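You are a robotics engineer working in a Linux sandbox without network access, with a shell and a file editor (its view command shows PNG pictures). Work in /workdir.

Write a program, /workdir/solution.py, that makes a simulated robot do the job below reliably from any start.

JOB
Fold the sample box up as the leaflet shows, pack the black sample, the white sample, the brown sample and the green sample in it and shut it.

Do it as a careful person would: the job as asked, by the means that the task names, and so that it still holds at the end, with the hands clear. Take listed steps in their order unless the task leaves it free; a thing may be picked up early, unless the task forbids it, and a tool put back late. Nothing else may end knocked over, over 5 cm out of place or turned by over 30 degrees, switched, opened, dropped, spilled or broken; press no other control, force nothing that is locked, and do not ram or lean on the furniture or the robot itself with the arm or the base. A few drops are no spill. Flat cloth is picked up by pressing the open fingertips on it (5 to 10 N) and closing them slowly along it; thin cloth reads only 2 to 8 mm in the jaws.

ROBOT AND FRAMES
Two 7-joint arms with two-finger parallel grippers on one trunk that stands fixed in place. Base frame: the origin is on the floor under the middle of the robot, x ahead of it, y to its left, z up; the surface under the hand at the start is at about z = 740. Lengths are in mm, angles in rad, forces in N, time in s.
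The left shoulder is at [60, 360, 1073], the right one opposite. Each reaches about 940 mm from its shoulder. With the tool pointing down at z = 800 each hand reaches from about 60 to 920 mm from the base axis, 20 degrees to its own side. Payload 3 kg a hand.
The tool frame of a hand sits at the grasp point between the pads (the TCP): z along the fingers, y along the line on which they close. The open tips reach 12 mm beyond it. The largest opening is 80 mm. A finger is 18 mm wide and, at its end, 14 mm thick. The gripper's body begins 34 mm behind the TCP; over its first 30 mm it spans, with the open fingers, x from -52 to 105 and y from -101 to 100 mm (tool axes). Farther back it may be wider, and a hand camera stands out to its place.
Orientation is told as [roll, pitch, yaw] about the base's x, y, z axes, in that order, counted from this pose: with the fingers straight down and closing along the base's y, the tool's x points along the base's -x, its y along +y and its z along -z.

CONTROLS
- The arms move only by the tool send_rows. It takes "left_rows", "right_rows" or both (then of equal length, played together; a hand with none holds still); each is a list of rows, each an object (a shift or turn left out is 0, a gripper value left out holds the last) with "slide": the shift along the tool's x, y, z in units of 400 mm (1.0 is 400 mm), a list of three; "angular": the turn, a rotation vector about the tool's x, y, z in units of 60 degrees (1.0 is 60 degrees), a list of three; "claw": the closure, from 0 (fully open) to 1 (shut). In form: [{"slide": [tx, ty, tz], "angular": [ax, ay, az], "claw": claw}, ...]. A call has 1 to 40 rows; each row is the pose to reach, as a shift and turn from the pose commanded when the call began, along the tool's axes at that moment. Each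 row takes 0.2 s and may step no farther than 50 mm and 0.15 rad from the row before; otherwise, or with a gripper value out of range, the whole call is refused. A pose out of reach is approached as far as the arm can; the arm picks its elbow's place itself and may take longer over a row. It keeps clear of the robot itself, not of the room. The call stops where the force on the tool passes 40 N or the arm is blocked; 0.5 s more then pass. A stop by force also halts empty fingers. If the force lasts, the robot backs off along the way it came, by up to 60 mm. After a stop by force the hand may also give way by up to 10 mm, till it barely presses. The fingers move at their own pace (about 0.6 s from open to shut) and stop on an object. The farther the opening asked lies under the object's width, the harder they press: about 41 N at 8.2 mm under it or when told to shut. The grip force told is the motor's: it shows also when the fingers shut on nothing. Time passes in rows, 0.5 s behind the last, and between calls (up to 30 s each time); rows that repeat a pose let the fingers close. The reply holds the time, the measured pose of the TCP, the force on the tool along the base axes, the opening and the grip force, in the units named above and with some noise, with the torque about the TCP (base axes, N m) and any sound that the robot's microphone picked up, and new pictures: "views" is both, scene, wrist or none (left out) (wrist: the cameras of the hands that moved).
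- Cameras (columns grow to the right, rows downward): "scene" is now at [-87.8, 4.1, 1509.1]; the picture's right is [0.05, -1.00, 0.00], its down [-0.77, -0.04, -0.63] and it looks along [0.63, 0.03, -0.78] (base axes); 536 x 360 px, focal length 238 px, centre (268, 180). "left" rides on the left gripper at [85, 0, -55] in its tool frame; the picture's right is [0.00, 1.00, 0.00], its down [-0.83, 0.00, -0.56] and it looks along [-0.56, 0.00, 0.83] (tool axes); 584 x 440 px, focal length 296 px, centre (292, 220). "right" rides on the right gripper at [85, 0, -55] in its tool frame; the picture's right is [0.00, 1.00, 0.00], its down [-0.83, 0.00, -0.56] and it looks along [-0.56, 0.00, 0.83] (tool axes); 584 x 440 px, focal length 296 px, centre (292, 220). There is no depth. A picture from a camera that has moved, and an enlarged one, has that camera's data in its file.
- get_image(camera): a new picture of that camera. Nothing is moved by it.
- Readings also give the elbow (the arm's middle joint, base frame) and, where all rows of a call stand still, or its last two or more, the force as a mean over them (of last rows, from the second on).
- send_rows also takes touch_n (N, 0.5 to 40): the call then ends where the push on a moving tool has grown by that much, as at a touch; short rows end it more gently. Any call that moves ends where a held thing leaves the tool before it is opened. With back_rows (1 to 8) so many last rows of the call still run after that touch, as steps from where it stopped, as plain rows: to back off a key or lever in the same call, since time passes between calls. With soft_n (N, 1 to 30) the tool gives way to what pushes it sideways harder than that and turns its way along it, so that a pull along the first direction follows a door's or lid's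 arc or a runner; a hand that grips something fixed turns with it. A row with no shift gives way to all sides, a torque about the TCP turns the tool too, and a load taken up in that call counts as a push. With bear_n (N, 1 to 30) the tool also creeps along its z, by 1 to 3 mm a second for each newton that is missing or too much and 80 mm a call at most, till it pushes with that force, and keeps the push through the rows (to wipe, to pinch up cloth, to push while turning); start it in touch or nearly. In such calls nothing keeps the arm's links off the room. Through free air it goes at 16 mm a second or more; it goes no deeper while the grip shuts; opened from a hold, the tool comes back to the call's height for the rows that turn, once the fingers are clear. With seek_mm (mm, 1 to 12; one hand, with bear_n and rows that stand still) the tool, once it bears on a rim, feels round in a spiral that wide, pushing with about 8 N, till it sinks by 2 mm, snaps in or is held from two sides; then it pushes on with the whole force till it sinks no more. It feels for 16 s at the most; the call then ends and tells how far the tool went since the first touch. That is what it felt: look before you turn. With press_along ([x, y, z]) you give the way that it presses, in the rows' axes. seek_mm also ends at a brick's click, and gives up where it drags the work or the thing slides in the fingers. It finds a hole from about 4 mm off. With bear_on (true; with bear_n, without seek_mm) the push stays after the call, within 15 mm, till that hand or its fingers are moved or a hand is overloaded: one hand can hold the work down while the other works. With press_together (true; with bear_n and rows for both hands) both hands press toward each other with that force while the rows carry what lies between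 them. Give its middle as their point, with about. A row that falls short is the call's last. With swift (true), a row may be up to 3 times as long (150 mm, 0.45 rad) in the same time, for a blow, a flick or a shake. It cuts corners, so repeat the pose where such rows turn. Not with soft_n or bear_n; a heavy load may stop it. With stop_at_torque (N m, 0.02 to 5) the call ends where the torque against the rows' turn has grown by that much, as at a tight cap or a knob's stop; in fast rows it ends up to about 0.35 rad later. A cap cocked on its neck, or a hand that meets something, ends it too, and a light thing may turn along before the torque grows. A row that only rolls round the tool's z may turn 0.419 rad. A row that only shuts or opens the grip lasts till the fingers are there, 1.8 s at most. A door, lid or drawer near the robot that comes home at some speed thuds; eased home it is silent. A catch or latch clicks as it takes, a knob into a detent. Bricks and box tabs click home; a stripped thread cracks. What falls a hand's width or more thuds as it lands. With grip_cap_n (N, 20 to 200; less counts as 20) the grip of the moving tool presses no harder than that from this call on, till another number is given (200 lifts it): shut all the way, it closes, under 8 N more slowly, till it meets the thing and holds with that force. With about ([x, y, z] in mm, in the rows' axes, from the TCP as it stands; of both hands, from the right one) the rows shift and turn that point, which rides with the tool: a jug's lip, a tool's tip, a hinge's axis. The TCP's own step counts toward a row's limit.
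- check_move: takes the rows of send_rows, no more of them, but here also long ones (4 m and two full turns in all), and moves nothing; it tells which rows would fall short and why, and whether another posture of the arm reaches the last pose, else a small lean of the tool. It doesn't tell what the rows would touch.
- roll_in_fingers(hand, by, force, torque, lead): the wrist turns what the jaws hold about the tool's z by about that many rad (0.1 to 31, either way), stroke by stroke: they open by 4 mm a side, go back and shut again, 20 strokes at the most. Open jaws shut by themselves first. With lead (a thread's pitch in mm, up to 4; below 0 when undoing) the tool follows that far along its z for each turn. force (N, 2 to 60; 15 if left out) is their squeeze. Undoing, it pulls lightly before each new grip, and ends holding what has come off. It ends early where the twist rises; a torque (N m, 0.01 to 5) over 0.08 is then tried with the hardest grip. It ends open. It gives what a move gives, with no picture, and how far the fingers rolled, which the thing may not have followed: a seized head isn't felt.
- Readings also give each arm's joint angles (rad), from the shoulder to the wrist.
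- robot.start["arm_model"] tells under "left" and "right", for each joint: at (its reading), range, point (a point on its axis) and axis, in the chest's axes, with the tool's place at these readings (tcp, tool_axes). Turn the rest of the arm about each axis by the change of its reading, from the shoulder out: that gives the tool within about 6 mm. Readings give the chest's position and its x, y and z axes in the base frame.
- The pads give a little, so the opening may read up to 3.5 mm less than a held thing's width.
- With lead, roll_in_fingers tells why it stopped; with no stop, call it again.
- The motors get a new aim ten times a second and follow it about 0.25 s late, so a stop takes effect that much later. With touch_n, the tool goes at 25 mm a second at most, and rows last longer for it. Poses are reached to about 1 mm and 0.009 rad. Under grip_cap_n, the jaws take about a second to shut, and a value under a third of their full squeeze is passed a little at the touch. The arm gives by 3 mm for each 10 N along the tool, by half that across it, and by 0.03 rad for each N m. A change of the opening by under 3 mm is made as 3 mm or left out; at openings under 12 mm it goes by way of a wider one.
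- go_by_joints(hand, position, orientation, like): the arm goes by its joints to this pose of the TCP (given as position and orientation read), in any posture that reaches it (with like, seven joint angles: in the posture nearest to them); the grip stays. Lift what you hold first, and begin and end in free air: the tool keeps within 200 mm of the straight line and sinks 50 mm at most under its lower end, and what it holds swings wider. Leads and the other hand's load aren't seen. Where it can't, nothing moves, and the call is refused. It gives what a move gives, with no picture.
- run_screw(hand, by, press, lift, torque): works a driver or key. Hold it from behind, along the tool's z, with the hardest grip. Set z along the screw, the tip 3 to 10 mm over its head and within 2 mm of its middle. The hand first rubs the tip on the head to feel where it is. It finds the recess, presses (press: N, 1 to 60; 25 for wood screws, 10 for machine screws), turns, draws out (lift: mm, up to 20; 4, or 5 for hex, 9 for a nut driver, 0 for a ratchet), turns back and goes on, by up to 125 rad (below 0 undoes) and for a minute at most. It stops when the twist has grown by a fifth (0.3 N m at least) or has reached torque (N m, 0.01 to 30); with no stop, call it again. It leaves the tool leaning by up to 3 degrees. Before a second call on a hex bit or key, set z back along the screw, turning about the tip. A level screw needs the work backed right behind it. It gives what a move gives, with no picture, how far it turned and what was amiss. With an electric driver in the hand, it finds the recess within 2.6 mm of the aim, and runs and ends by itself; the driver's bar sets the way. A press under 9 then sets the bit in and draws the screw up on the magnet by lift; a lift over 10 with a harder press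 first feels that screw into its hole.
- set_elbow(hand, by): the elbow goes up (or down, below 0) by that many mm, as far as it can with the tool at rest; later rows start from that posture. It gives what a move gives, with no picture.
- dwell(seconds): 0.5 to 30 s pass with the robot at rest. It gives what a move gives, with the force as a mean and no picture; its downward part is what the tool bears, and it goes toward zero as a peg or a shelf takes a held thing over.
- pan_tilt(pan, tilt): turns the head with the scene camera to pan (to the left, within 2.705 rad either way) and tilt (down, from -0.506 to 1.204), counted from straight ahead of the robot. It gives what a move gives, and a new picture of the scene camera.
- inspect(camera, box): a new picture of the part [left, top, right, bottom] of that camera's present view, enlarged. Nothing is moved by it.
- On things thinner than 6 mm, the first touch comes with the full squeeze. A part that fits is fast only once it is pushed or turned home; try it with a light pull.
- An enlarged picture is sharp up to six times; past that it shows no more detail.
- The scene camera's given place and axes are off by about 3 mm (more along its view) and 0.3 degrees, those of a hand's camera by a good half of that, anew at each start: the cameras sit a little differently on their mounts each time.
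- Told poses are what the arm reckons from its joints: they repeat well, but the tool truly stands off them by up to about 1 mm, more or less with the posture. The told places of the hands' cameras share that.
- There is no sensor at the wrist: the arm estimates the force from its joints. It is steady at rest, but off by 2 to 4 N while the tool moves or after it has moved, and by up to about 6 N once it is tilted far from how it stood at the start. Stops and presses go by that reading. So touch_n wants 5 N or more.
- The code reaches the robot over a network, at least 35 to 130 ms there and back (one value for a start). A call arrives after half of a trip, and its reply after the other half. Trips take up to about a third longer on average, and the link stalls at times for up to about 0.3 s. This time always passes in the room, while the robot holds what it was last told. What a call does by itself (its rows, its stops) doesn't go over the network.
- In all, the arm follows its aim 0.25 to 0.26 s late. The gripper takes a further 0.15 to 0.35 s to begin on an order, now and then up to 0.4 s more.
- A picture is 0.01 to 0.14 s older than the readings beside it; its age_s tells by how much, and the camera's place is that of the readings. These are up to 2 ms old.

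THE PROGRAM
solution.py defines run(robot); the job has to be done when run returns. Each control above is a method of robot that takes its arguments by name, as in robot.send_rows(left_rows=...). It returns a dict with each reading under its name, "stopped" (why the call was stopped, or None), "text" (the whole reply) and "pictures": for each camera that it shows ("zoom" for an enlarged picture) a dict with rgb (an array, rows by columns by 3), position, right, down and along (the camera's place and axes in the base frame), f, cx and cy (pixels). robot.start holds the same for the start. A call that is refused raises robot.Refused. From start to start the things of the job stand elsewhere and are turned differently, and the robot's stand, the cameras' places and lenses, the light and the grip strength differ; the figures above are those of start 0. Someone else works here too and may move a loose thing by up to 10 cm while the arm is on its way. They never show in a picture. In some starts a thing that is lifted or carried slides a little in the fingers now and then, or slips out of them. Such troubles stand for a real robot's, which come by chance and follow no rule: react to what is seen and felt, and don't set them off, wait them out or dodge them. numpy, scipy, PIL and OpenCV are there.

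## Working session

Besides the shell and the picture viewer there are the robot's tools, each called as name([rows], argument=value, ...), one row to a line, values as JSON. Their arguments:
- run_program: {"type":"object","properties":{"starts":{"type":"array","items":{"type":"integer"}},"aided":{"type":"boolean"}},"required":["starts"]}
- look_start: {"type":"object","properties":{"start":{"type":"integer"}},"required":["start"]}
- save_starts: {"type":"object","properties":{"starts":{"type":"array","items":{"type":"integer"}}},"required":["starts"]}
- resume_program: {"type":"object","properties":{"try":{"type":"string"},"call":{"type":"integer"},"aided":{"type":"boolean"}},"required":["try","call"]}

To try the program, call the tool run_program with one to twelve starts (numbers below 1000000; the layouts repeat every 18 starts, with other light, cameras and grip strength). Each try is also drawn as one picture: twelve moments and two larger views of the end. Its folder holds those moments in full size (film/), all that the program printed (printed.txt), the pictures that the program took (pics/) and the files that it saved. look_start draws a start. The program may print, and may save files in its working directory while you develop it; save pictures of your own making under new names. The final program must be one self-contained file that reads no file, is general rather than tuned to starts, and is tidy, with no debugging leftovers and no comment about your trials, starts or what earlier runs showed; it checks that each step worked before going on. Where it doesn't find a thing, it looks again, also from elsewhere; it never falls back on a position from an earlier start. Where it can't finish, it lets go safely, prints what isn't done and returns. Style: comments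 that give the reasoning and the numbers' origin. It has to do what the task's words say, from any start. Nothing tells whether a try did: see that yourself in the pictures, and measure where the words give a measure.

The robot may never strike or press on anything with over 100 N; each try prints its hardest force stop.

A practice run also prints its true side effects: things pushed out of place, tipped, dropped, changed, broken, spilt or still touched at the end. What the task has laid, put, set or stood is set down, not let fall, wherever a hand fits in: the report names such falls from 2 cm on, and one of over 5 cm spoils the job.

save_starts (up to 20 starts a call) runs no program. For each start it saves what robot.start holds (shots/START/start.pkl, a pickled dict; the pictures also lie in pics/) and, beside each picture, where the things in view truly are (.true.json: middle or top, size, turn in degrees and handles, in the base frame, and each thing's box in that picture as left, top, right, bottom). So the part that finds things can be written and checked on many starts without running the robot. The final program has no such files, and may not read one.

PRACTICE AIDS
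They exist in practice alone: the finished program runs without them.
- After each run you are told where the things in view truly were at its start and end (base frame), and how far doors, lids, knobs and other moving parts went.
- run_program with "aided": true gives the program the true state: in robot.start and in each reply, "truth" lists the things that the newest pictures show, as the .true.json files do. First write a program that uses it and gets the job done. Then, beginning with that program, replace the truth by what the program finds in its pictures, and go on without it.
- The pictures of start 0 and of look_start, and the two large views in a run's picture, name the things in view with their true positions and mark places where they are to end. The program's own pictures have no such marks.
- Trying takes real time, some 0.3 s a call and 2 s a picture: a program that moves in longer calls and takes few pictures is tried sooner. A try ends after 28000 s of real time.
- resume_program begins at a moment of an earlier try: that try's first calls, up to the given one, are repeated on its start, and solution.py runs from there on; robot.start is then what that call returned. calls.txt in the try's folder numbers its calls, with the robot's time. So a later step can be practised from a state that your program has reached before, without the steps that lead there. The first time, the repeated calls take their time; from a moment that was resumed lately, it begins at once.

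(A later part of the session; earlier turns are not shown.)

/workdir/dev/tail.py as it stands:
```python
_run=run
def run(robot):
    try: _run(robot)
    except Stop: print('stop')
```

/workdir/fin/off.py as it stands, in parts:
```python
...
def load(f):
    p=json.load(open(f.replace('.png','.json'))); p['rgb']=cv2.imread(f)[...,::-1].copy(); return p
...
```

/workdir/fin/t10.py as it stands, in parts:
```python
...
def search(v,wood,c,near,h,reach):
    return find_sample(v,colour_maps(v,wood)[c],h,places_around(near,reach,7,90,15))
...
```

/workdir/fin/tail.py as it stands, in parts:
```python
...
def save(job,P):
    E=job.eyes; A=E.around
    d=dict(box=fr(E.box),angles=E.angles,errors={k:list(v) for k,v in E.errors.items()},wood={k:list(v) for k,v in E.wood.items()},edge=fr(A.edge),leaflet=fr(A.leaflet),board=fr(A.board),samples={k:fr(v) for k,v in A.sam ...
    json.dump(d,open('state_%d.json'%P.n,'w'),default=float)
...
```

```bash
cd /workdir/fin; awk '/^class Arms/,0' f1_core.py
```

```text
class Arms:
    """Turns lists of poses in the base frame into rows, and keeps the robot's last reply."""

    def __init__(self, robot):
        self.robot = robot
        self.reply = robot.start
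        self.offset = dict.fromkeys(SIDES, np.zeros(3))     # of the true TCP from the reckoned one
        self.aim = {side: self.pose(side) for side in SIDES}
        self.pressing = set()
        self.clicks = 0

    def reading(self, side, what):
        return np.array(self.reply[f"{NAME[side]}_{what}"], float)

    def pose(self, side):
        turn = Rotation.from_euler("xyz", self.reading(side, "orientation"))
        return Pose(self.reading(side, "position") + self.offset[side],
                    turn.as_matrix() @ FINGERS_DOWN)

    def force(self, side):
        return self.reading(side, "ft_force")

    def opening(self, side):
        return float(self.reading(side, "gripper_width"))

    def holds_sample(self, side):
        return (np.abs(SAMPLE[:2] - self.opening(side)).min() < 5
                and self.reading(side, "finger_force") > 8)

    def note(self, reply, reset=()):
        self.reply = reply
        for line in reply["text"].splitlines():
            if line.startswith("heard"):
                self.clicks += line.count("click")
        for side in reset:
            self.aim[side] = self.pose(side)

    def wait(self, seconds):
        self.note(self.robot.dwell(seconds=seconds))

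    def row(self, side, pose):
        start = self.aim[side]
        turn = Rotation.from_matrix(start.axes.T @ pose.axes).as_rotvec(degrees=True)
        row = {"slide": ((pose.point - start.point) @ start.axes / 400).tolist(),
               "angular": (turn / 60).tolist()}
        if pose.gap is not None:
            row["claw"] = float(np.clip(1 - pose.gap / 80, 0, 1))
        return row

    def move(self, ways, step=45, turn=0.145, hold=0, holding=False, **options):
        """Follow the ways {hand: poses}, at most `step` mm and `turn` rad a row, and rest `hold`
        rows at the end.  Tells whether a touch (option touch_n) ended the move early."""
        poses = {side: way + way[-1:] * hold
                 for side, way in cut_up(self.aim, ways, step, turn).items()}
        done, total, restarts = 0, len(next(iter(poses.values()))), 0
        while done < total:
            part = {side: way[done:done + 40] for side, way in poses.items()}
            rows = {f"{NAME[side]}_rows": [self.row(side, pose) for pose in way]
                    for side, way in part.items()}
            reply = self.robot.send_rows(**rows, **options)
            why = reply["stopped"] or ""
            short = "out of reach" in reply["text"]
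            self.aim.update({side: way[-1] for side, way in part.items()})
            self.note(reply, SIDES if why else ways if short or "bear_n" in options else ())
            if "left the tool" in why and not holding and restarts < 8:
                # Card that slides between open fingers counts as held and lost: just go on.
                restarts += 1
                done += int(re.search(r"row (\d+)", why).group(1)) - 1
            elif "as much as was asked" in why:
                return True
            elif why:
                raise Trouble(why)
            elif short and any(np.linalg.norm(self.aim[side].point - way[-1].point) > 4
                               for side, way in part.items()):
                raise OutOfReach("a hand cannot reach its place")
            else:
                done += 40
        return False

    def set_gap(self, side, gap, **options):
        self.move({side: [self.aim[side]._replace(gap=gap)]}, hold=2, **options)

    def can_follow(self, ways):
        rows = {f"{NAME[side]}_rows": [self.row(side, pose) for pose in way]
                for side, way in ways.items()}
        return "fall short" not in self.robot.check_move(**rows)["text"]

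    def lag(self, side):
        """By how much friction or a load keeps the hand off its aim; to be added to the next."""
        return np.clip(self.aim[side].point - self.pose(side).point, -4, 4)

    def bear(self, side, newtons):
        self.move({side: [self.aim[side]]}, hold=6, bear_n=newtons, bear_on=True)
        self.pressing.add(side)

    def ease_off(self):
        """Lift the hands that press.  The push may have crept, so the pose is read anew."""
        while self.pressing:
            side = self.pressing.pop()
            point, axes, _ = self.aim[side]
            self.move({side: [Pose(point + 22 * UP, axes)]}, step=6)
            self.aim[side] = self.pose(side)

    def by_joints(self, side, point, yaw, like):
        self.note(self.robot.go_by_joints(hand=NAME[side], position=list(map(float, point)),
                                          orientation=[0, 0, math.radians(yaw)],
                                          like=list(map(float, like))), [side])
```

```bash
cd /workdir; ls runs/107_start112/; ls runs/107_start112/pics | grep right | tail -40; grep -n "" runs/107_start112/calls.txt | sed -n 415,450p | cut -c1-260
```

```text
calls.txt
film
film.png
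pics
printed.txt
solution.py
203_right.json
203_right.png
220_right.json
220_right.png
224_right.json
224_right.png
259_right.json
259_right.png
285_right.json
285_right.png
309_right.json
309_right.png
332_right.json
332_right.png
345_right.json
345_right.png
380_right.json
380_right.png
387_right.json
387_right.png
401_right.json
401_right.png
408_right.json
408_right.png
421_right.json
421_right.png
429_right.json
429_right.png
432_right.json
432_right.png
435_right.json
435_right.png
438_right.json
438_right.png
441_right.json
441_right.png
444_right.json
444_right.png
447_right.json
447_right.png
415:415 706.4 s inspect
416:416 706.6 s inspect
417:417 709.2 s inspect
418:418 709.3 s inspect
419:419 709.5 s inspect
420:420 709.6 s inspect
421:421 712.2 s inspect
422:422 712.4 s inspect
423:423 712.5 s inspect
424:424 712.7 s inspect
```

```bash
cd /workdir; python3 - <<'E'
from PIL import Image, ImageDraw
import json
fs=['380','387','401','408','421','429','432','435','438','441','444','447']
W=Image.new('RGB',(4*438,3*330))
for i,f in enumerate(fs):
    im=Image.open(f'runs/107_start112/pics/{f}_right.png').convert('RGB').resize((438,330))
    ImageDraw.Draw(im).text((5,5),f,fill='yellow')
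    W.paste(im,((i%4)*438,(i//4)*330))
    print(f, json.load(open(f'runs/107_start112/pics/{f}_right.json')))
W.save('pics/hang.png')
E
cat runs/107_start112/printed.txt; wc -l runs/107_start112/calls.txt
```

```text
380 {'position': [751.9, -375.9, 895.5], 'right': [-0.8756, 0.4832, -0.0012], 'down': [0.3983, 0.7231, 0.5643], 'along': [0.2735, 0.4936, -0.8255], 'f': 296.3, 'cx': 292.0, 'cy': 220.0, 'age_s': 0.018}
387 {'position': [421.2, -74.4, 866.7], 'right': [-0.9844, -0.1763, 0.0022], 'down': [-0.1448, 0.8159, 0.5599], 'along': [-0.1005, 0.5508, -0.8286], 'f': 296.3, 'cx': 292.0, 'cy': 220.0, 'age_s': 0.017}
401 {'position': [679.5, -329.6, 894.8], 'right': [-0.784, 0.6207, -0.0045], 'down': [0.5125, 0.6513, 0.5596], 'along': [0.3502, 0.4364, -0.8288], 'f': 296.3, 'cx': 292.0, 'cy': 220.0, 'age_s': 0.042}
408 {'position': [434.4, -145.6, 863.4], 'right': [-0.9864, -0.1643, -0.0005], 'down': [-0.1364, 0.8173, 0.5599], 'along': [-0.0916, 0.5524, -0.8285], 'f': 296.3, 'cx': 292.0, 'cy': 220.0, 'age_s': 0.015}
421 {'position': [614.2, -289.6, 894.7], 'right': [-0.8184, 0.5746, 0.002], 'down': [0.4758, 0.6755, 0.5633], 'along': [0.3223, 0.462, -0.8262], 'f': 296.3, 'cx': 292.0, 'cy': 220.0, 'age_s': 0.023}
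429 {'position': [487.0, -63.6, 866.3], 'right': [-0.9857, -0.1686, -0.0014], 'down': [-0.14, 0.8137, 0.5642], 'along': [-0.0939, 0.5563, -0.8257], 'f': 296.3, 'cx': 292.0, 'cy': 220.0, 'age_s': 0.042}
432 {'position': [487.0, -63.6, 866.3], 'right': [-0.9857, -0.1685, -0.0014], 'down': [-0.14, 0.8136, 0.5643], 'along': [-0.0939, 0.5565, -0.8256], 'f': 296.3, 'cx': 292.0, 'cy': 220.0, 'age_s': 0.037}
435 {'position': [487.0, -63.5, 866.3], 'right': [-0.9857, -0.1685, -0.0014], 'down': [-0.14, 0.8135, 0.5644], 'along': [-0.0939, 0.5565, -0.8255], 'f': 296.3, 'cx': 292.0, 'cy': 220.0, 'age_s': 0.035}
438 {'position': [460.3, 88.8, 866.0], 'right': [-0.987, -0.1604, 0.005], 'down': [-0.1294, 0.8137, 0.5667], 'along': [-0.095, 0.5587, -0.8239], 'f': 296.3, 'cx': 292.0, 'cy': 220.0, 'age_s': 0.043}
441 {'position': [460.4, 88.8, 866.0], 'right': [-0.9869, -0.1607, 0.0054], 'down': [-0.1295, 0.8136, 0.5668], 'along': [-0.0955, 0.5588, -0.8238], 'f': 296.3, 'cx': 292.0, 'cy': 220.0, 'age_s': 0.029}
444 {'position': [443.8, 246.9, 868.0], 'right': [-0.9989, 0.0465, 0.002], 'down': [0.0395, 0.8252, 0.5635], 'along': [0.0245, 0.563, -0.8261], 'f': 296.3, 'cx': 292.0, 'cy': 220.0, 'age_s': 0.017}
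447 {'position': [443.8, 246.8, 867.9], 'right': [-0.9989, 0.0461, 0.0017], 'down': [0.039, 0.8249, 0.564], 'along': [0.0247, 0.5635, -0.8258], 'f': 296.3, 'cx': 292.0, 'cy': 220.0, 'age_s': 0.029}
Trouble with the brown sample: it did not go down between the walls
Trouble with the brown sample: there is no room for the hands
Trouble with the brown sample: there is no room for the hands
Trouble with the brown sample: there is no room for the hands
Trouble with the brown sample: there is no room for the hands
Stopped: the brown sample failed five times.  Not done: brown sample, green sample, lid.
424 runs/107_start112/calls.txt
```

View /workdir/pics/hang.png

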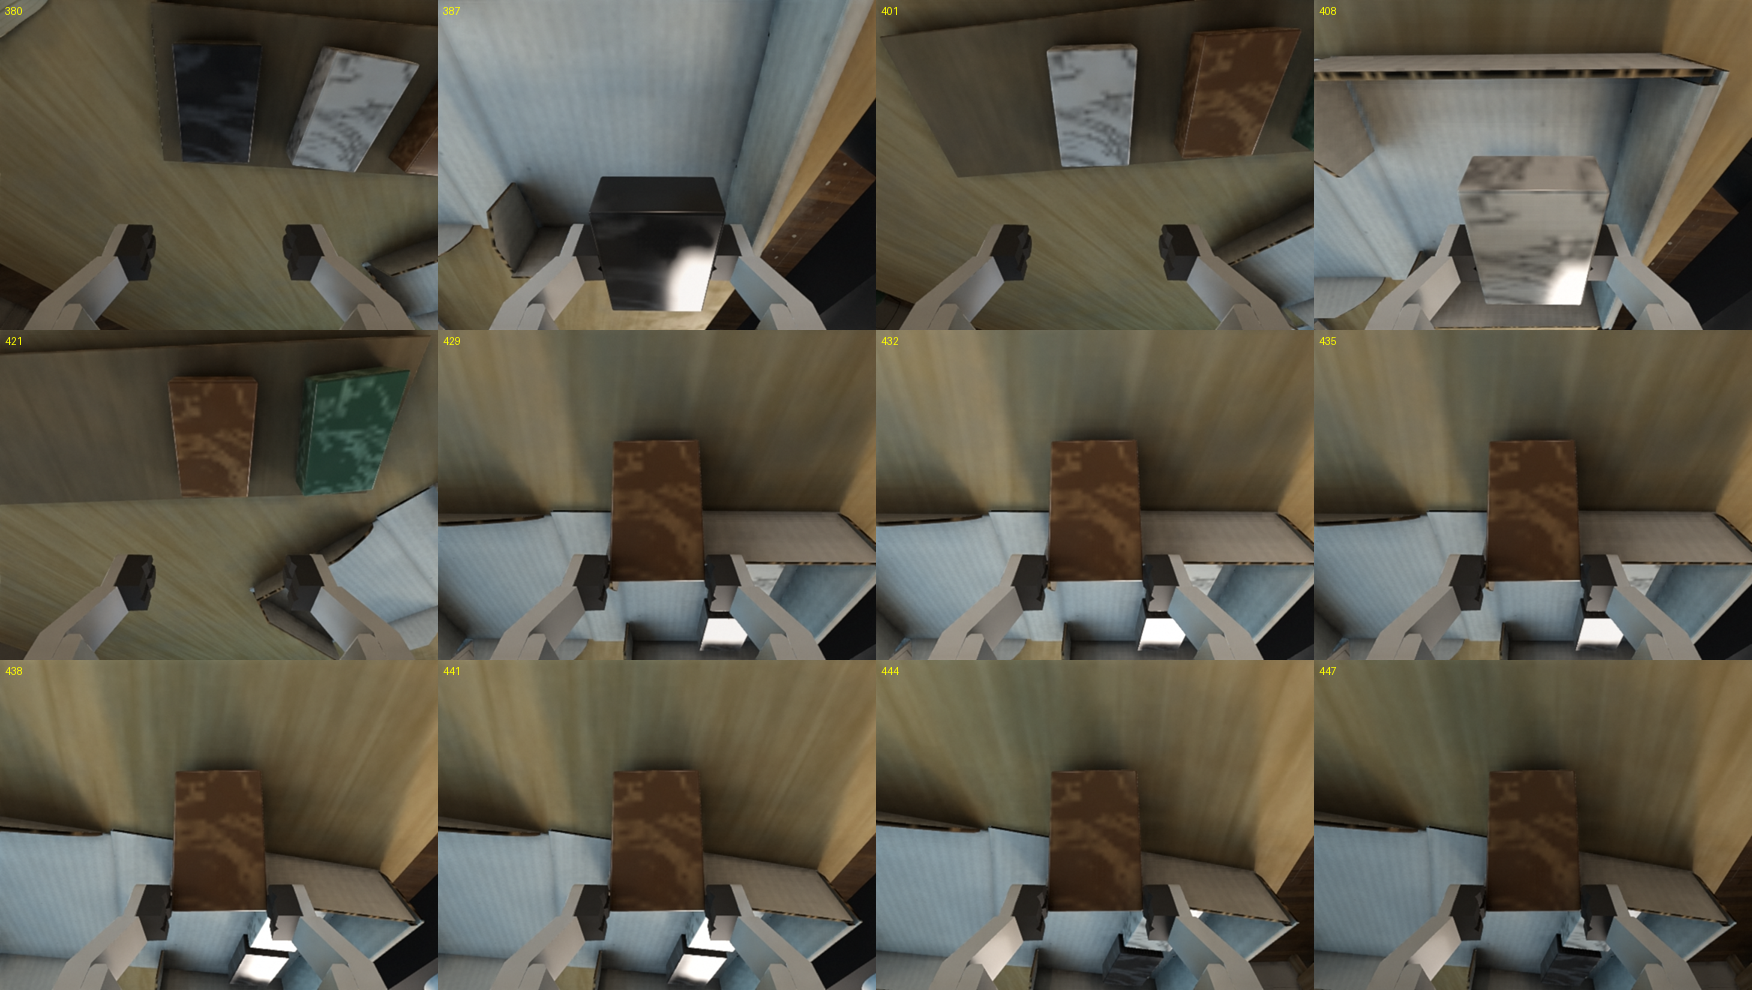

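```bash
cd /workdir/fin; cat tail.py; cat mk.py; ./mk.py && python3 lint.py
```

```text
# ======================================================= development harness
import pickle, base64, time, traceback, json
LOG=open('log.txt','w',buffering=1)
JL=open('joints.txt','w',buffering=1)
def f0(a,n=0): return '('+','.join(f'{float(x):.{n}f}' for x in np.ravel(a))+')'
def L(*a): print(*a,file=LOG)
class Proxy:
    def __init__(s,r,n0=0):
        s.r=r; s.start=r.start; s.Refused=r.Refused; s.n=n0; s.truth={}; s.job=None; s.t=0; s.np=0; s.samples=[]; s.head=None
    def __getattr__(s,name):
        def call(**k):
            try: rep=getattr(s.r,name)(**k)
            except s.r.Refused as e:
                L('  REFUSED',name,str(e)[:300]); raise
            if name=='check_move': s.n+=1; return rep
            s.n+=1; s.t=rep.get('t',s.t)
            s.np+=len(rep.get('pictures') or {})
            T=rep.get('truth'); T=T.get('things') if isinstance(T,dict) else T
            if T and name in('inspect','get_image','pan_tilt'):
                for t in T:
                    if t['name']!='sample': s.truth[t['name']]=t
                s.samples=[t for t in T if t['name']=='sample']
            if name in('send_rows','dwell','go_by_joints','set_elbow'):
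                JL.write('%d %s %s\n'%(s.n,f0(rep['left_joint angles'],3),f0(rep['right_joint angles'],3)))
                o={a:b for a,b in k.items() if not a.endswith('_rows') and a not in('like','position','orientation')}
                hs=[h for h in('left','right') if h+'_rows' in k or name!='send_rows']; ph=[NAME[q] for q in (s.job.arms.pressing if s.job else ()) if NAME[q] not in hs]
                B=s.job.eyes.box if s.job else None
                d=' '.join('%s%s F%s w%.1f'%(h[0].upper(),f0(B.to_own(rep[h+'_position']+s.job.arms.offset[LEFT if h=='left' else RIGHT]) if B else rep[h+'_position'],1),f0(np.array(rep[h+'_ft_force'])@B.axes if B else rep[h+'_ft_force']),rep[h+'_gripper_width']) for h in hs)
                d+=''.join(' pin%.0f'%rep[h+'_ft_force'][2] for h in ph)
                n=len(k.get('left_rows') or k.get('right_rows') or [])
                extra=[l for l in rep['text'].splitlines() if l.startswith('heard') or 'reach' in l or 'short' in l]
                L('  #%d %.0f'%(s.n,s.t),name[:5],n or '',o or '',d,('STOP '+rep['stopped'][:110]) if rep['stopped'] else '',' '.join(extra)[:200])
            return rep
        return call
TN={n:'sample box '+n.replace('wing','lid wing').replace('flap','lid flap') for n in PANELS}
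def short(n): return ''.join(w[0] for w in n.split()) if ' ' in n else n
def instrument(job,P):
    E=job.eyes; look=E.look; g=globals(); fit=g['fit_box']; last={}
    def fit2(*a,**k):
        r=fit(*a,**k); last.setdefault('s',[]).append(r[2]); return r
    g['fit_box']=fit2
    def cmp():
        t=P.truth.get('sample box'); s=''
        if t: s='err '+f0(np.r_[E.box.place[:2]-t['centre'][:2],wrap(E.box.yaw-t['yaw'])],1)
        A=[]
        for n in PANELS:
            tr=P.truth.get(TN[n],{}).get('now')
            a=E.angles[n] if E.angles[n] is not None else np.nan
            if not abs(a)<=3 or (tr and abs(tr)>3): A.append('%s %.0f'%(short(n),a)+('/%.0f'%tr if tr is not None else ''))
        return f0(E.box.place,1)+' '+s+' '+', '.join(A)
    def look2(*a,**k):
        last['s']=[]; t=time.process_time()
        try: return look(*a,**k)
        finally: L(' LOOK #%d p%d'%(P.n,P.np),'share',f0(last['s'][1::2],2),cmp(),'cpu %.1f'%(time.process_time()-t))
    E.look=look2
    la=E.look_around
    def la2(c):
        t=time.process_time(); la(c); A=E.around; lf=P.truth.get('box leaflet')
        d=[min((np.hypot(*(v.place[:2]-q['centre'][:2])) for q in getattr(P,'samples',[])),default=-1) for v in A.samples.values()]
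        L(' AROUND p%d leaflet'%P.np,f0(A.leaflet.place),f0(np.r_[lf['centre'][:2],lf['yaw']]) if lf else '','board',f0(A.board.place),'edge',f0(A.edge.place),'samples',' '.join(k[:2]+f0(v.place) for k,v in A.samples.items()),f0(d),'cpu %.1f'%(time.process_time()-t))
    E.look_around=la2
    fs=g['find_sample']; si=E.sample_in; sc=[]
    def fs2(*a):
        r=fs(*a); sc.append(r); return r
    g['find_sample']=fs2
    def si2(view,colour,near,reach,heights):
        sc.clear(); r=si(view,colour,near,reach,heights)
        if view.camera!='scene' or reach>30 or not r or sc[0][1]<0.62:
            def er(f):
                if not P.samples: return ''
                q=min(P.samples,key=lambda q:np.hypot(*(f.place[:2]-q['centre'][:2]))); e=f.to_own(q['centre'])
                return 'err'+f0([e[0],e[1],wrap(f.yaw-q['yaw'],0,180)],1)+' z%.0f'%(q['centre'][2]-TABLE-10)
            L(' SAMPLE #%d p%d'%(P.n,P.np),colour,view.camera,'reach %.0f'%reach,' '.join('h%.0f %.2f %s %s'%(f.origin[2]-TABLE,s,f0(f.place),er(f)) for f,s in sc))
        return r
    E.sample_in=si2
    cal=job.calibrate
    def cal2():
        last['s']=[]; r=cal(); L(' CALIB',r,f0(last['s'][-1:],2),cmp(),{k:f0(v,2) for k,v in E.errors.items()}); return r
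    job.calibrate=cal2
    mr=job.make_room
    def mr2():
        save(job,P); st=mr(); L('STEP #%d t=%.0f'%(P.n,P.t),st.name,[NAME[h] for h in st.hands],'room %.0f'%job.room_at(st,E.box),'elbows',f0(job.arms.reading(LEFT,'elbow')),f0(job.arms.reading(RIGHT,'elbow')))
        if st.name==UNTIL: raise SystemExit
        return st
    job.make_room=mr2
    so=E.around.strike_off
    def so2(st,b): L('STRIKE #%d'%P.n,st.name,[NAME[h] for h in st.hands],f0(b.place)); so(st,b)
    E.around.strike_off=so2
    dr=job.drag
    def dr2(hand,grip,way):
        L('DRAG #%d'%P.n,NAME[hand],f0(grip.point),f0(way[0]),'->',f0(way[-1])); dr(hand,grip,way)
    job.drag=dr2
    lp=E.lid_print; pat={}
    def lp2(v,lid):
        r=lp(v,lid); c=v.camera
        if c not in pat or (lid==92 and pat[c]['last']==61): pat[c]=dict(v=r,s={})
        else:
            pat[c]['s'][lid]=np.vdot(pat[c]['v'],r)
            if lid==61: L('LID',c,{k:round(float(x),2) for k,x in sorted(pat[c]['s'].items(),key=lambda q:-q[1])[:4]},'seen %.2f'%(pat[c]['v']!=0).mean())
        pat[c]['last']=lid
        return r
    E.lid_print=lp2
    pr=print
    def print2(*a,**k):
        if 'file' not in k: pr('PRINT #%d'%P.n,*a,file=LOG)
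        pr(*a,**k)
    g['print']=print2
def fr(f): return None if f is None else (*f.place,f.origin[2]-TABLE)
def save(job,P):
    E=job.eyes; A=E.around
    d=dict(box=fr(E.box),angles=E.angles,errors={k:list(v) for k,v in E.errors.items()},wood={k:list(v) for k,v in E.wood.items()},edge=fr(A.edge),leaflet=fr(A.leaflet),board=fr(A.board),samples={k:fr(v) for k,v in A.samples.items()},finished=sorted(job.finished),elbows={k:list(v) for k,v in job.elbows.items()},head=P.head,n=P.n)
    json.dump(d,open('state_%d.json'%P.n,'w'),default=float)
def restore(job,d):
    E=job.eyes; A=E.around
    E.box=Frame(*d['box']); E.angles=d['angles']; E.wood={k:np.array(v) for k,v in d['wood'].items()} if isinstance(d['wood'],dict) else dict.fromkeys(('scene','right'),np.array(d['wood'])); job.finished=set(d['finished'])
    for k,v in d['errors'].items(): E.errors[k][:len(v)]=v
    job.arms.offset={s:vec(*E.errors[NAME[s]][6:],0) for s in SIDES}; job.arms.aim={s:job.arms.pose(s) for s in SIDES}
    A.edge,A.leaflet,A.board=(Frame(*d[k]) for k in('edge','leaflet','board')); A.samples={k:Frame(*v) for k,v in d['samples'].items()}
    job.elbows={int(k):np.array(v) for k,v in d['elbows'].items()}
    E.turn_head(*d['head'])
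def run(robot):
    P=Proxy(robot,STATE['n'] if STATE else 0); job=Job(P); P.job=job; instrument(job,P); t0=time.time()
    th=job.eyes.turn_head
    def th2(*a): P.head=a; th(*a)
    job.eyes.turn_head=th2
    try:
        if STATE: restore(job,STATE)
        else: job.get_ready()
        CUSTOM(job,P)
    except SystemExit: pass
    except Trouble as e:
        L('PRINT stopped',e); job.let_go(); job.park()
    except Exception:
        L(traceback.format_exc()); print(traceback.format_exc()[-400:])
    L('END #%d t=%.0f real=%.0f'%(P.n,P.t,time.time()-t0),sorted(job.finished))
def CUSTOM(job,P): job.do()
#!/usr/bin/env python3
# mk.py [final] [until=name] [state=path] [extra=file]
import sys,os,json
o=dict(a.split('=',1) if '=' in a else (a,1) for a in sys.argv[1:])
src=''.join(open('/workdir/fin/'+f).read() for f in sorted(os.listdir('/workdir/fin')) if f[0]=='f' and f[1].isdigit() and f.endswith('.py'))
if 'final' not in o:
    src+=open('/workdir/fin/tail.py').read()+'UNTIL=%r\nSTATE=%r\n'%(o.get('until'),json.load(open(o['state'])) if 'state' in o else None)
    if 'extra' in o: src+=open(o['extra']).read()
compile(src,'s','exec'); open('/workdir/solution.py','w').write(src); print(len(src.splitlines()),'lines')
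2164 lines
unused base64
unused pickle
undefined set()
CUSTOM unused local {'P'}
```

run_program(starts=[112,120], aided=true)

```text
start 112: the program ran to its end; ended at 910 s after 524 calls; force stops 1, the hardest at 40 N; side effects: none; picture: runs/108_start112/film.png
truly, at the start (base frame, mm): sample box middle [528.0, 37.0, 741.0], turned -85.0 degrees; sample middle [778.0, -335.0, 762.0], turned 60.0 degrees; sample box inside top [530.0, 37.0, 743.0], turned -85.0 degrees; sample middle [712.0, -292.0, 762.0], turned 53.0 degrees; sample middle [647.0, -250.0, 762.0], turned 55.0 degrees; sample middle [581.0, -207.0, 762.0], turned 62.0 degrees; sample box back wall middle [631.0, 46.0, 741.0], turned to -0.0 degrees (shut 90.0, open 0.0); sample box left side middle [516.0, 159.0, 741.0], turned to 0.0 degrees (shut 90.0, open 0.0); sample box front wall middle [425.0, 27.0, 741.0], turned to -0.0 degrees (shut 90.0, open 0.0); sample box left back ear middle [619.0, 169.0, 741.0], turned to 0.0 degrees (shut 90.0, open 0.0); sample box wall top middle [401.0, 24.0, 741.0], turned to -0.0 degrees (shut 90.0, open 0.0); sample box right side middle [540.0, -86.0, 741.0], turned to 0.0 degrees (shut 90.0, open 0.0); sample box left front ear middle [412.0, 149.0, 741.0], turned to -0.0 degrees (shut 90.0, open 0.0); sample box inner wall middle [376.0, 22.0, 741.0], turned to 0.0 degrees (shut 90.0, open 0.0); sample box right back ear middle [642.0, -76.0, 741.0], turned to 0.0 degrees (shut 90.0, open 0.0); sample box right front ear middle [435.0, -96.0, 741.0], turned to -0.0 degrees (shut 90.0, open 0.0)
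truly, at the end (base frame, mm): sample box inside top [403.0, -36.0, 743.0], turned -85.0 degrees; box leaflet middle [726.0, 421.0, 873.0], turned -86.0 degrees; sample board middle [679.0, -271.0, 746.0], turned 57.0 degrees
truly, parts that move: sample box back wall turns from 90 (shut) to 0 (open) degrees: -0 at the start, -1 to 90.6 on the way, 90.6 at the end; sample box left side turns from 90 (shut) to 0 (open) degrees: 0 at the start, 0 to 143.4 on the way, 89.5 at the end; sample box front wall turns from 90 (shut) to 0 (open) degrees: -0 at the start, -0 to 90.7 on the way, 89.4 at the end; sample box left back ear turns from 90 (shut) to 0 (open) degrees: 0 at the start, -20.8 to 152.2 on the way, 90.1 at the end; sample box wall top turns from 90 (shut) to 0 (open) degrees: -0 at the start, -0.1 to 98.3 on the way, 79.9 at the end; sample box right side turns from 90 (shut) to 0 (open) degrees: 0 at the start, 0 to 142.3 on the way, 88.7 at the end; sample box left front ear turns from 90 (shut) to 0 (open) degrees: -0 at the start, -20.8 to 150.2 on the way, 89.5 at the end; sample box inner wall turns from 90 (shut) to 0 (open) degrees: 0 at the start, -0.5 to 107.7 on the way, 99 at the end
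Trouble with the right ears: a hand cannot reach its place
Trouble with the front wall: stopped in row 3 (left hand): the force on the tool passed its limit at 40 N (the readings are from after the stop); the commanded pose is now the measured one
Trouble with the brown sample: stopped in row 3 (right hand): the held thing left the tool; the commanded pose is now the measured one

start 120: the program ran to its end; ended at 841 s after 486 calls; force stops 0; side effects: none; picture: runs/108_start120/film.png
truly, at the start (base frame, mm): sample box middle [401.0, -12.0, 741.0], turned -84.0 degrees; sample middle [394.0, -269.0, 762.0], turned -78.0 degrees; sample box inside top [403.0, -11.0, 743.0], turned -84.0 degrees; sample middle [471.0, -257.0, 762.0], turned -85.0 degrees; sample middle [548.0, -245.0, 762.0], turned -83.0 degrees; sample middle [625.0, -233.0, 762.0], turned -76.0 degrees; sample board middle [510.0, -251.0, 746.0], turned -81.0 degrees; sample box left side middle [389.0, 111.0, 741.0], turned to 0.0 degrees (shut 90.0, open 0.0); sample box back wall middle [504.0, -1.0, 741.0], turned to -0.0 degrees (shut 90.0, open 0.0); sample box left back ear middle [491.0, 121.0, 741.0], turned to 0.0 degrees (shut 90.0, open 0.0); sample box front wall middle [298.0, -22.0, 741.0], turned to -0.0 degrees (shut 90.0, open 0.0); sample box left front ear middle [284.0, 101.0, 741.0], turned to 0.0 degrees (shut 90.0, open 0.0); sample box right side middle [413.0, -134.0, 741.0], turned to 0.0 degrees (shut 90.0, open 0.0); sample box wall top middle [273.0, -24.0, 741.0], turned to -0.0 degrees (shut 90.0, open 0.0); sample box right front ear middle [308.0, -144.0, 741.0], turned to 0.0 degrees (shut 90.0, open 0.0); sample box inner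 wall middle [249.0, -27.0, 741.0], turned to -0.0 degrees (shut 90.0, open 0.0)
truly, at the end (base frame, mm): sample box inside top [414.0, -75.0, 743.0], turned -80.0 degrees; sample board middle [510.0, -251.0, 746.0], turned -81.0 degrees; box leaflet middle [750.0, 383.0, 873.0], turned -95.0 degrees; drop cloth middle [779.0, -539.0, 765.0], its own corners [[858.0, -636.0, 747.0], [811.0, -542.0, 741.0], [860.0, -462.0, 780.0], [696.0, -536.0, 743.0]], 16% lying open; sample box right side middle [430.0, -176.0, 763.0], turned to 89.3 degrees (shut 90.0, open 0.0); sample box right lid wing middle [432.0, -171.0, 765.0], turned to 87.4 degrees (shut 90.0, open 0.0)
truly, parts that move: sample box left side turns from 90 (shut) to 0 (open) degrees: 0 at the start, 0 to 144.1 on the way, 90 at the end; sample box back wall turns from 90 (shut) to 0 (open) degrees: -0 at the start, -1 to 90.6 on the way, 90.6 at the end; sample box left back ear turns from 90 (shut) to 0 (open) degrees: 0 at the start, -22.8 to 144.2 on the way, 90 at the end; sample box front wall turns from 90 (shut) to 0 (open) degrees: -0 at the start, -0 to 90.6 on the way, 89.4 at the end; sample box left front ear turns from 90 (shut) to 0 (open) degrees: 0 at the start, -22.8 to 149.7 on the way, 89.6 at the end; sample box right side turns from 90 (shut) to 0 (open) degrees: 0 at the start, 0 to 142.8 on the way, 89.3 at the end; sample box wall top turns from 90 (shut) to 0 (open) degrees: -0 at the start, -0 to 97.8 on the way, 80.4 at the end; sample box right front ear turns from 90 (shut) to 0 (open) degrees: 0 at the start, -19.4 to 153.1 on the way, 89.5 at the end
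Trouble with the right side: a hand cannot reach its place
```

```bash
cd /workdir/fin; cp /workdir/solution.py old/dev_108.py; grep -n -B14 -A12 "passed its limit" /workdir/runs/108_start112/log.txt | cut -c1-250 | head -70
```

```text
184-  #214 398 send_ 1  R(24.1,-210.7,12.7) F(-1,0,0) w40.1 pin27  
185-  #215 398 send_ 1  R(24.1,-208.0,12.8) F(-1,-1,-0) w40.1 pin27  
186-  #216 400 send_ 3  R(24.2,-205.4,13.1) F(-0,-8,1) w39.1 pin26  
187-  #217 401 send_ 2  R(24.3,-205.2,13.1) F(-0,-8,1) w39.1 pin26  
188-  #218 402 send_ 2  R(24.3,-204.5,13.1) F(-0,-9,1) w38.8 pin29  
189-  #219 405 send_ 12 {'touch_n': 32} R(24.6,-186.6,64.1) F(3,-7,1) w39.1 pin28  
190-  #220 407 send_ 9  R(24.1,-211.1,20.1) F(-0,0,0) w40.1 pin28  
191- LOOK #222 p63 share (0.88) (427.8,-17.2,-80.8) err (-1.2,-0.2,0.2) fw 7/7, wt nan/1, iw nan/1, ls 85/86, lfe 87/88, lbe 90/89, rs 81/82, rfe 86/86, rbe 87/87 cpu 0.1
192-  #223 415 send_ 38 {'touch_n': 32} R(24.1,-96.0,60.0) F(-1,-1,2) w40.1 pin28  
193- LOOK #225 p65 share (0.86) (429.0,-17.3,-80.7) err (-0.0,0.7,0.3) fw 74/73, wt nan/60, iw nan/10, ls 85/86, lfe 87/88, lbe 90/89, rs 81/82, rfe 86/86, rbe 87/87 cpu 0.1
194-  #226 417 send_ 4 {'touch_n': 32} R(24.1,-85.8,54.5) F(0,-0,6) w36.7 pin28  
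195-  #227 418 send_ 3 {'touch_n': 32} R(23.9,-79.8,48.5) F(0,-1,8) w32.6 pin28  
196-  #228 420 send_ 3 {'touch_n': 32} R(23.8,-76.0,42.5) F(0,0,7) w32.3 pin28  
197-  #229 421 send_ 3 {'touch_n': 32} R(23.7,-70.3,40.7) F(-0,-0,4) w35.4 pin28  
198:  #230 423 send_ 3 {'touch_n': 32} R(24.6,-65.1,38.2) F(-1,-2,2) w36.4 pin2 STOP stopped in row 3 (left hand): the force on the tool passed its limit at 40 N (the readings are from after the  
199:PRINT #230 Trouble with the front wall: stopped in row 3 (left hand): the force on the tool passed its limit at 40 N (the readings are from after the stop); the commanded pose is now the measured one
200-  #231 424 send_ 5  R(25.1,-65.4,129.5) F(-0,0,-0) w35.7 pin1  
201-  #232 426 send_ 4  L(-58.7,42.0,37.0) F(1,-1,-1) w0.0  
202-  #233 427 send_ 5  L(-58.9,42.3,129.7) F(1,0,-1) w0.0  
203-  #234 432 send_ 18  L(-573.8,65.8,190.6) F(1,1,-0) w0.0 R(531.7,-117.0,187.8) F(-0,-0,-0) w0.0  
204-  #235 433 go_by  {'hand': 'right'} L(-574.3,65.8,190.5) F(0,0,-0) w0.0 R(531.3,-117.1,190.2) F(-1,0,1) w0.0  
205- LOOK #236 p66 share (0.79) (438.8,-15.6,-79.6) err (-1.2,0.4,-0.6) fw 50/73, wt nan/60, iw nan/10, ls 85/86, lfe 87/88, lbe 90/89, rs 81/82, rfe 86/86, rbe 87/87 cpu 0.1
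206- AROUND p68 leaflet (730,420,-86) (726,421,-86) board (672,-268,58) edge (268,91,-2) samples bl(774,-334,62) wh(710,-291,54) br(644,-251,54) gr(579,-207,61) (4,2,3,2) cpu 0.2
207-STEP #239 t=433 front wall ['right', 'left'] room 13 elbows (-20,529,1341) (-24,-534,1336)
208-  #240 438 send_ 21  L(-58.0,42.1,89.7) F(-0,-1,-0) w0.0 R(24.8,-211.4,88.4) F(-0,-0,-0) w40.1  
209- LOOK #243 p71 share (0.80) (439.8,-15.5,-79.8) err (-0.2,0.5,-0.8) fw 50/50, wt nan/53, iw nan/8, ls 85/86, lfe 87/88, lbe 90/89, rs 81/85, rfe 86/86, rbe 87/87 cpu 0.1
210-  #244 440 send_ 2  L(-57.9,41.9,62.3) F(1,0,2) w0.0  
211-  #245 442 send_ 9 {'touch_n': 12} L(-57.9,42.0,20.2) F(1,-1,1) w0.0  
```

```bash
cd /workdir/fin; grep -n -A32 "STEP.*brown sample" /workdir/runs/108_start112/log.txt | cut -c1-220 | head -60; echo ------; grep -n -A22 "STEP.*black sample" /workdir/runs/108_start120/log.txt | cut -c1-220; cat /workdir/runs/107_start120/printed.txt /workdir/runs/105_start102/printed.txt
```

```text
388:STEP #448 t=767 brown sample ['right'] room 27 elbows (-26,536,1335) (-24,-535,1335)
389-  #449 772 send_ 11  R(205.9,243.7,102.0) F(-0,1,-0) w59.5  
390- SAMPLE #450 p118 brown right reach 140 h12 0.82 (646,-250,55) err(1.1,-0.7,0.0) z12 h3 0.66 (645,-250,56) err(1.2,-2.0,1.0) z12
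391-  #451 773 send_ 4  R(237.6,219.8,64.3) F(-2,-0,1) w59.5  
392-  #452 776 send_ 8 {'touch_n': 10} R(239.8,220.3,28.9) F(-0,1,1) w59.5  
393-  #453 777 send_ 3 {'grip_cap_n': 200} R(240.0,220.3,28.9) F(0,-1,1) w44.5  
394-  #454 778 send_ 3  R(239.6,220.0,73.1) F(-0,0,0) w33.3 STOP stopped in row 3 (right hand): the held thing left the tool; the commanded pose is now the measured one 
395-PRINT #454 Trouble with the brown sample: stopped in row 3 (right hand): the held thing left the tool; the commanded pose is now the measured one
396-  #455 780 send_ 3  R(239.3,220.0,73.0) F(0,0,-0) w54.4  
397-  #456 782 send_ 3  R(240.0,219.8,129.5) F(0,-0,0) w54.4  
398-  #457 785 send_ 14  R(521.1,-50.7,189.5) F(0,-0,0) w0.0  
399- LOOK #458 p119 share (0.89) (400.9,-36.8,-84.6) err (-1.1,0.2,0.4) fw 90/89, wt 80/80, iw 99/99, flap 102/101, ls 88/90, lfe 90/90, lbe 90/89, lw 57/57, rs 88/89, rfe 90/90, rbe 87/86, rw 58/58 cpu 0.0
400- AROUND p121 leaflet (730,420,-86) (726,421,-86) board (676,-272,56) edge (268,91,-2) samples br(644,-253,63) gr(579,-207,62) (4,2) cpu 0.1
401:STEP #462 t=785 brown sample ['right'] room 27 elbows (-26,536,1334) (-34,-554,1318)
402-  #463 789 send_ 11  R(209.5,240.7,99.4) F(0,-1,-0) w60.5  
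403- SAMPLE #464 p122 brown right reach 140 h12 0.73 (647,-254,64) err(1.5,-0.3,0.0) z12 h3 0.66 (646,-253,63) err(0.9,-2.2,-1.0) z12
404-  #465 792 send_ 4  R(245.1,221.8,61.6) F(-1,-1,0) w60.5  
405-  #466 794 send_ 8 {'touch_n': 10} R(244.0,221.8,26.3) F(1,-0,0) w60.5  
406-  #467 796 send_ 3 {'grip_cap_n': 200} R(244.0,221.8,26.4) F(1,-1,0) w44.9  
407-  #468 797 send_ 3  R(244.4,221.3,69.8) F(1,0,-1) w44.9  
408-  #469 801 send_ 15  R(-35.2,47.7,70.2) F(-1,-0,-2) w44.9  
409- LOOK #471 p124 share (0.84) (401.2,-36.8,-84.5) err (-0.8,0.2,0.5) fw 90/89, wt 80/80, iw 99/99, flap 102/101, ls 88/90, lfe 90/90, lbe 90/89, lw 57/57, rs 88/89, rfe 90/90, rbe 87/86, rw 58/58 cpu 0.1
410-  #472 803 send_ 7 {'touch_n': 6} R(-35.5,48.1,41.2) F(-0,-1,-1) w44.9  
411-  #473 807 send_ 16 {'touch_n': 6} R(-35.4,47.7,17.2) F(0,-1,1) w44.9 STOP stopped in row 16 (right hand): the force on the tool changed by as much as was asked; the commanded pose now  
412-  #474 808 send_ 3  R(-35.3,47.8,17.1) F(-0,-0,-0) w49.0  
413-  #475 810 send_ 4  R(-35.9,48.4,89.9) F(0,-1,0) w49.0  
414-  #476 814 send_ 16  R(520.7,-51.5,189.9) F(-1,-1,0) w0.0  
415-  #477 815 go_by  {'hand': 'right'} L(-594.5,55.8,189.9) F(0,2,-1) w0.0 R(521.7,-51.5,190.0) F(1,-1,0) w0.0  
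416- LOOK #478 p125 share (0.88) (400.9,-36.8,-84.6) err (-1.1,0.2,0.4) fw 90/89, wt 80/80, iw 99/99, flap 102/101, ls 88/90, lfe 90/90, lbe 90/89, lw 57/57, rs 88/89, rfe 90/90, rbe 87/86, rw 58/58 cpu 0.0
417- AROUND p127 leaflet (730,418,-86) (726,421,-86) board (676,-272,56) edge (268,91,-2) samples gr(579,-206,62) (2) cpu 0.1
418-STEP #482 t=815 green sample ['right'] room 27 elbows (-26,536,1334) (-25,-535,1335)
419-  #483 819 send_ 11  R(156.8,180.8,98.6) F(0,-1,-0) w59.5  
420- SAMPLE #484 p128 green right reach 140 h12 0.91 (581,-206,62) err(-0.9,-0.8,0.0) z12 h3 0.71 (580,-207,62) err(0.4,-0.9,0.0) z12
421-  #485 820 send_ 3  R(181.4,166.1,60.9) F(0,-1,1) w59.5  
422-  #486 822 send_ 8 {'touch_n': 10} R(181.4,166.1,25.6) F(-0,-1,0) w59.5  
423-  #487 824 send_ 3 {'grip_cap_n': 200} R(181.5,166.1,25.8) F(-0,-1,1) w44.9  
424-  #488 825 send_ 3  R(181.2,165.2,69.0) F(0,-1,-2) w44.9  
425-  #489 828 send_ 11  R(36.9,48.8,68.7) F(1,-0,-1) w44.9  
426- LOOK #491 p130 share (0.91) (401.2,-36.5,-84.5) err (-0.8,0.5,0.5) fw 90/89, wt 80/80, iw 99/99, flap 102/101, ls 88/90, lfe 90/90, lbe 90/89, lw 57/57, rs 88/89, rfe 90/90, rbe 87/86, rw 58/58 cpu 0.1
427-  #492 830 send_ 7 {'touch_n': 6} R(36.9,48.6,40.1) F(1,0,-2) w44.9  
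428-  #493 834 send_ 16 {'touch_n': 6} R(36.1,47.7,16.6) F(-0,-1,0) w44.9 STOP stopped in row 15 (right hand): the force on the tool changed by as much as was asked; the commanded pose now  
429-  #494 836 send_ 3  R(36.1,47.7,16.6) F(-0,0,-0) w50.0  
430-  #495 837 send_ 4  R(36.2,47.5,90.1) F(-0,0,0) w50.0  
431-  #496 841 send_ 15  R(519.5,-50.5,189.4) F(1,-1,0) w0.0  
432-  #497 843 go_by  {'hand': 'right'} L(-594.3,55.3,190.0) F(2,0,0) w0.0 R(522.3,-51.9,190.0) F(-0,-1,-0) w0.0  
433- LOOK #498 p131 share (0.87) (400.9,-36.8,-84.6) err (-1.1,0.2,0.4) fw 90/89, wt 80/80, iw 99/99, flap 102/101, ls 88/90, lfe 90/90, lbe 90/89, lw 57/57, rs 88/89, rfe 90/90, rbe 87/86, rw 58/58 cpu 0.0
------
342:STEP #385 t=664 black sample ['right'] room 25 elbows (-26,536,1334) (-24,-533,1337)
343-  #386 668 send_ 9  R(152.9,-56.1,99.8) F(2,-0,-1) w59.6  
344- SAMPLE #387 p95 black right reach 140 h12 0.70 (395,-271,-79) err(-2.3,-0.5,-1.0) z12 h3 0.67 (394,-267,-79) err(2.2,-0.7,-1.0) z12
345-  #388 670 send_ 4  R(194.0,-55.1,61.8) F(2,1,0) w59.6  
346-  #389 672 send_ 8 {'touch_n': 10} R(194.1,-53.7,25.8) F(2,-0,2) w59.6  
347-  #390 674 send_ 3 {'grip_cap_n': 200} R(194.0,-53.8,25.7) F(2,0,2) w45.2  
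348-  #391 675 send_ 3  R(193.6,-54.1,70.5) F(2,-1,-2) w45.2  
349-  #392 678 send_ 11  R(-36.1,-20.2,70.7) F(3,-0,-2) w45.2  
350- LOOK #394 p97 share (0.73) (414.5,-75.6,-79.7) err (0.5,-0.6,0.3) fw 90/89, wt 80/80, iw 99/98, flap 99/100, ls 81/90, lfe 90/90, lbe 86/84, lw 53/55, rs 87/89, rfe 90/90, rbe 90/88, rw 58/57 cpu 0.1
351-  #395 680 send_ 7 {'touch_n': 6} R(-36.4,-20.4,41.8) F(2,-1,-1) w45.2  
352-  #396 684 send_ 16 {'touch_n': 6} R(-35.4,-19.5,16.7) F(1,-1,-1) w45.2 STOP stopped in row 16 (right hand): the force on the tool changed by as much as was asked; the commanded pose now  
353-  #397 686 send_ 3  R(-35.4,-19.5,16.7) F(1,-1,-1) w49.1  
354-  #398 687 send_ 4  R(-35.5,-19.6,89.8) F(1,0,-3) w49.1  
355-  #399 691 send_ 14  R(474.1,-103.0,188.9) F(1,-0,-2) w0.0  
356- LOOK #400 p98 share (0.86) (414.4,-75.6,-79.7) err (0.4,-1.6,0.3) fw 90/89, wt 80/80, iw 99/98, flap 99/100, ls 81/90, lfe 90/90, lbe 86/84, lw 53/55, rs 87/89, rfe 90/90, rbe 90/88, rw 58/57 cpu 0.1
357- AROUND p100 leaflet (752,380,-94) (750,383,-95) board (508,-248,-84) edge (238,100,0) samples wh(471,-258,95) br(549,-246,-85) gr(625,-235,-77) (1,2,2) cpu 0.2
358-STEP #404 t=691 white sample ['right'] room 23 elbows (-26,536,1334) (-39,-555,1315)
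359-  #405 694 send_ 9  R(154.5,25.7,99.7) F(3,-1,-1) w59.9  
360- SAMPLE #406 p101 white right reach 140 h12 0.99 (473,-258,95) err(0.8,1.5,0.0) z12 h3 0.63 (472,-256,-85) err(0.8,-1.0,0.0) z12
361-  #407 696 send_ 3  R(184.4,24.2,61.8) F(4,-1,-1) w59.9  
362-  #408 698 send_ 8 {'touch_n': 10} R(184.6,25.7,26.8) F(1,0,0) w59.9  
363-  #409 700 send_ 3 {'grip_cap_n': 200} R(184.6,25.8,26.5) F(1,1,0) w45.0  
364-  #410 701 send_ 3  R(184.7,24.9,70.2) F(2,0,-3) w45.0  
Trouble with the right side: a hand cannot reach its place
Trouble with the black sample: stopped in row 10 (right hand): the force on the tool passed its limit at 40 N (the readings are from after the stop); the commanded pose is now the measured one
Trouble with the black sample: stopped in row 10 (right hand): the force on the tool passed its limit at 40 N (the readings are from after the stop); the commanded pose is now the measured one
Trouble with the right side: a hand cannot reach its place
Trouble with the white sample: stopped in row 12 (right hand): the force on the tool passed its limit at 40 N (the readings are from after the stop); the commanded pose is now the measured one
```

```bash
cd /workdir; grep -n -i "stop" runs/107_start120/calls.txt | tail -20 | cut -c1-200; sed -n 378,440p runs/107_start120/calls.txt | cut -c1-150; ls runs/107_start120/pics | grep right.png | tail -16
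```

```text
378 647.3 s inspect
379 647.5 s inspect
380 649.3 s check_move
381 649.4 s check_move
382 652.8 s send_rows
383 652.9 s inspect
384 653.0 s get_image
385 654.8 s send_rows
386 656.6 s send_rows
387 658.2 s send_rows
388 660.9 s send_rows
389 662.5 s send_rows
390 663.6 s send_rows
391 667.6 s send_rows
392 668.9 s go_by_joints
393 669.0 s inspect
394 669.2 s check_move
395 669.3 s check_move
396 671.9 s send_rows
397 672.0 s get_image
398 674.4 s send_rows
399 677.0 s send_rows
400 678.9 s send_rows
401 682.2 s send_rows
402 682.3 s inspect
403 682.5 s inspect
404 682.6 s inspect
405 682.9 s check_move
406 683.0 s check_move
407 685.5 s send_rows
408 685.6 s get_image
409 687.6 s send_rows
410 690.2 s send_rows
411 692.3 s send_rows
412 695.6 s send_rows
413 696.6 s go_by_joints
414 696.7 s inspect
415 696.9 s inspect
416 697.0 s inspect
417 697.3 s check_move
418 697.4 s check_move
419 699.8 s send_rows
420 700.0 s get_image
421 701.6 s send_rows
422 703.8 s send_rows
423 705.7 s send_rows
424 706.9 s send_rows
425 709.5 s send_rows
426 709.6 s inspect
427 709.7 s get_image
428 711.8 s send_rows
429 715.6 s send_rows
430 717.2 s send_rows
431 718.8 s send_rows
432 722.4 s send_rows
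433 723.4 s go_by_joints
434 723.5 s inspect
435 723.6 s inspect
436 723.8 s inspect
437 724.0 s check_move
438 724.1 s check_move
439 726.7 s send_rows
440 726.8 s get_image
304_right.png
329_right.png
355_right.png
380_right.png
393_right.png
442_right.png
453_right.png
465_right.png
473_right.png
486_right.png
493_right.png
507_right.png
514_right.png
527_right.png
535_right.png
548_right.png
```

```bash
cd /workdir; cat > fin/t16.py <<'E'
import glob,json,numpy as np,cv2,pickle,re
from PIL import Image
out=[]
for d in sorted(glob.glob('/workdir/runs/*_start*')):
    n=int(re.search(r'runs/(\d+)_',d).group(1))
    if n<90: continue
    prev=None
    for f in sorted(glob.glob(d+'/pics/*_right.json'),key=lambda s:int(s.split('/')[-1].split('_')[0])):
        j=json.load(open(f)); z=j['position'][2]-740
        if abs(j['along'][2]+0.827)>0.03 and not abs(z-155)<25: prev=None; continue
        if abs(z-125.5)<5 and prev and abs(j['along'][2]+0.827)<0.03: out.append((prev,f)); prev=None
        elif abs(z-155)<12: prev=f
print(len(out)); pickle.dump(out,open('/workdir/fin/held.pkl','wb'))
E
python3 fin/t16.py; python3 - <<'E'
import pickle
from PIL import Image, ImageDraw
o=pickle.load(open('/workdir/fin/held.pkl','rb'))
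o=[p for p in o if '/105_' in p[1] or '/107_' in p[1]]
print(len(o))
W=Image.new('RGB',(12*150,8*150))
for i,(a,b) in enumerate(o[:96]):
    im=Image.open(b.replace('.json','.png')).convert('RGB').crop((142,140,442,440)).resize((150,150))
    ImageDraw.Draw(im).text((2,2),b.split('_start')[1].replace('/pics/',' ')[:7],fill='red')
    W.paste(im,((i%12)*150,(i//12)*150))
W.save('/workdir/pics/held.png')
E
```

```text
143
87
```

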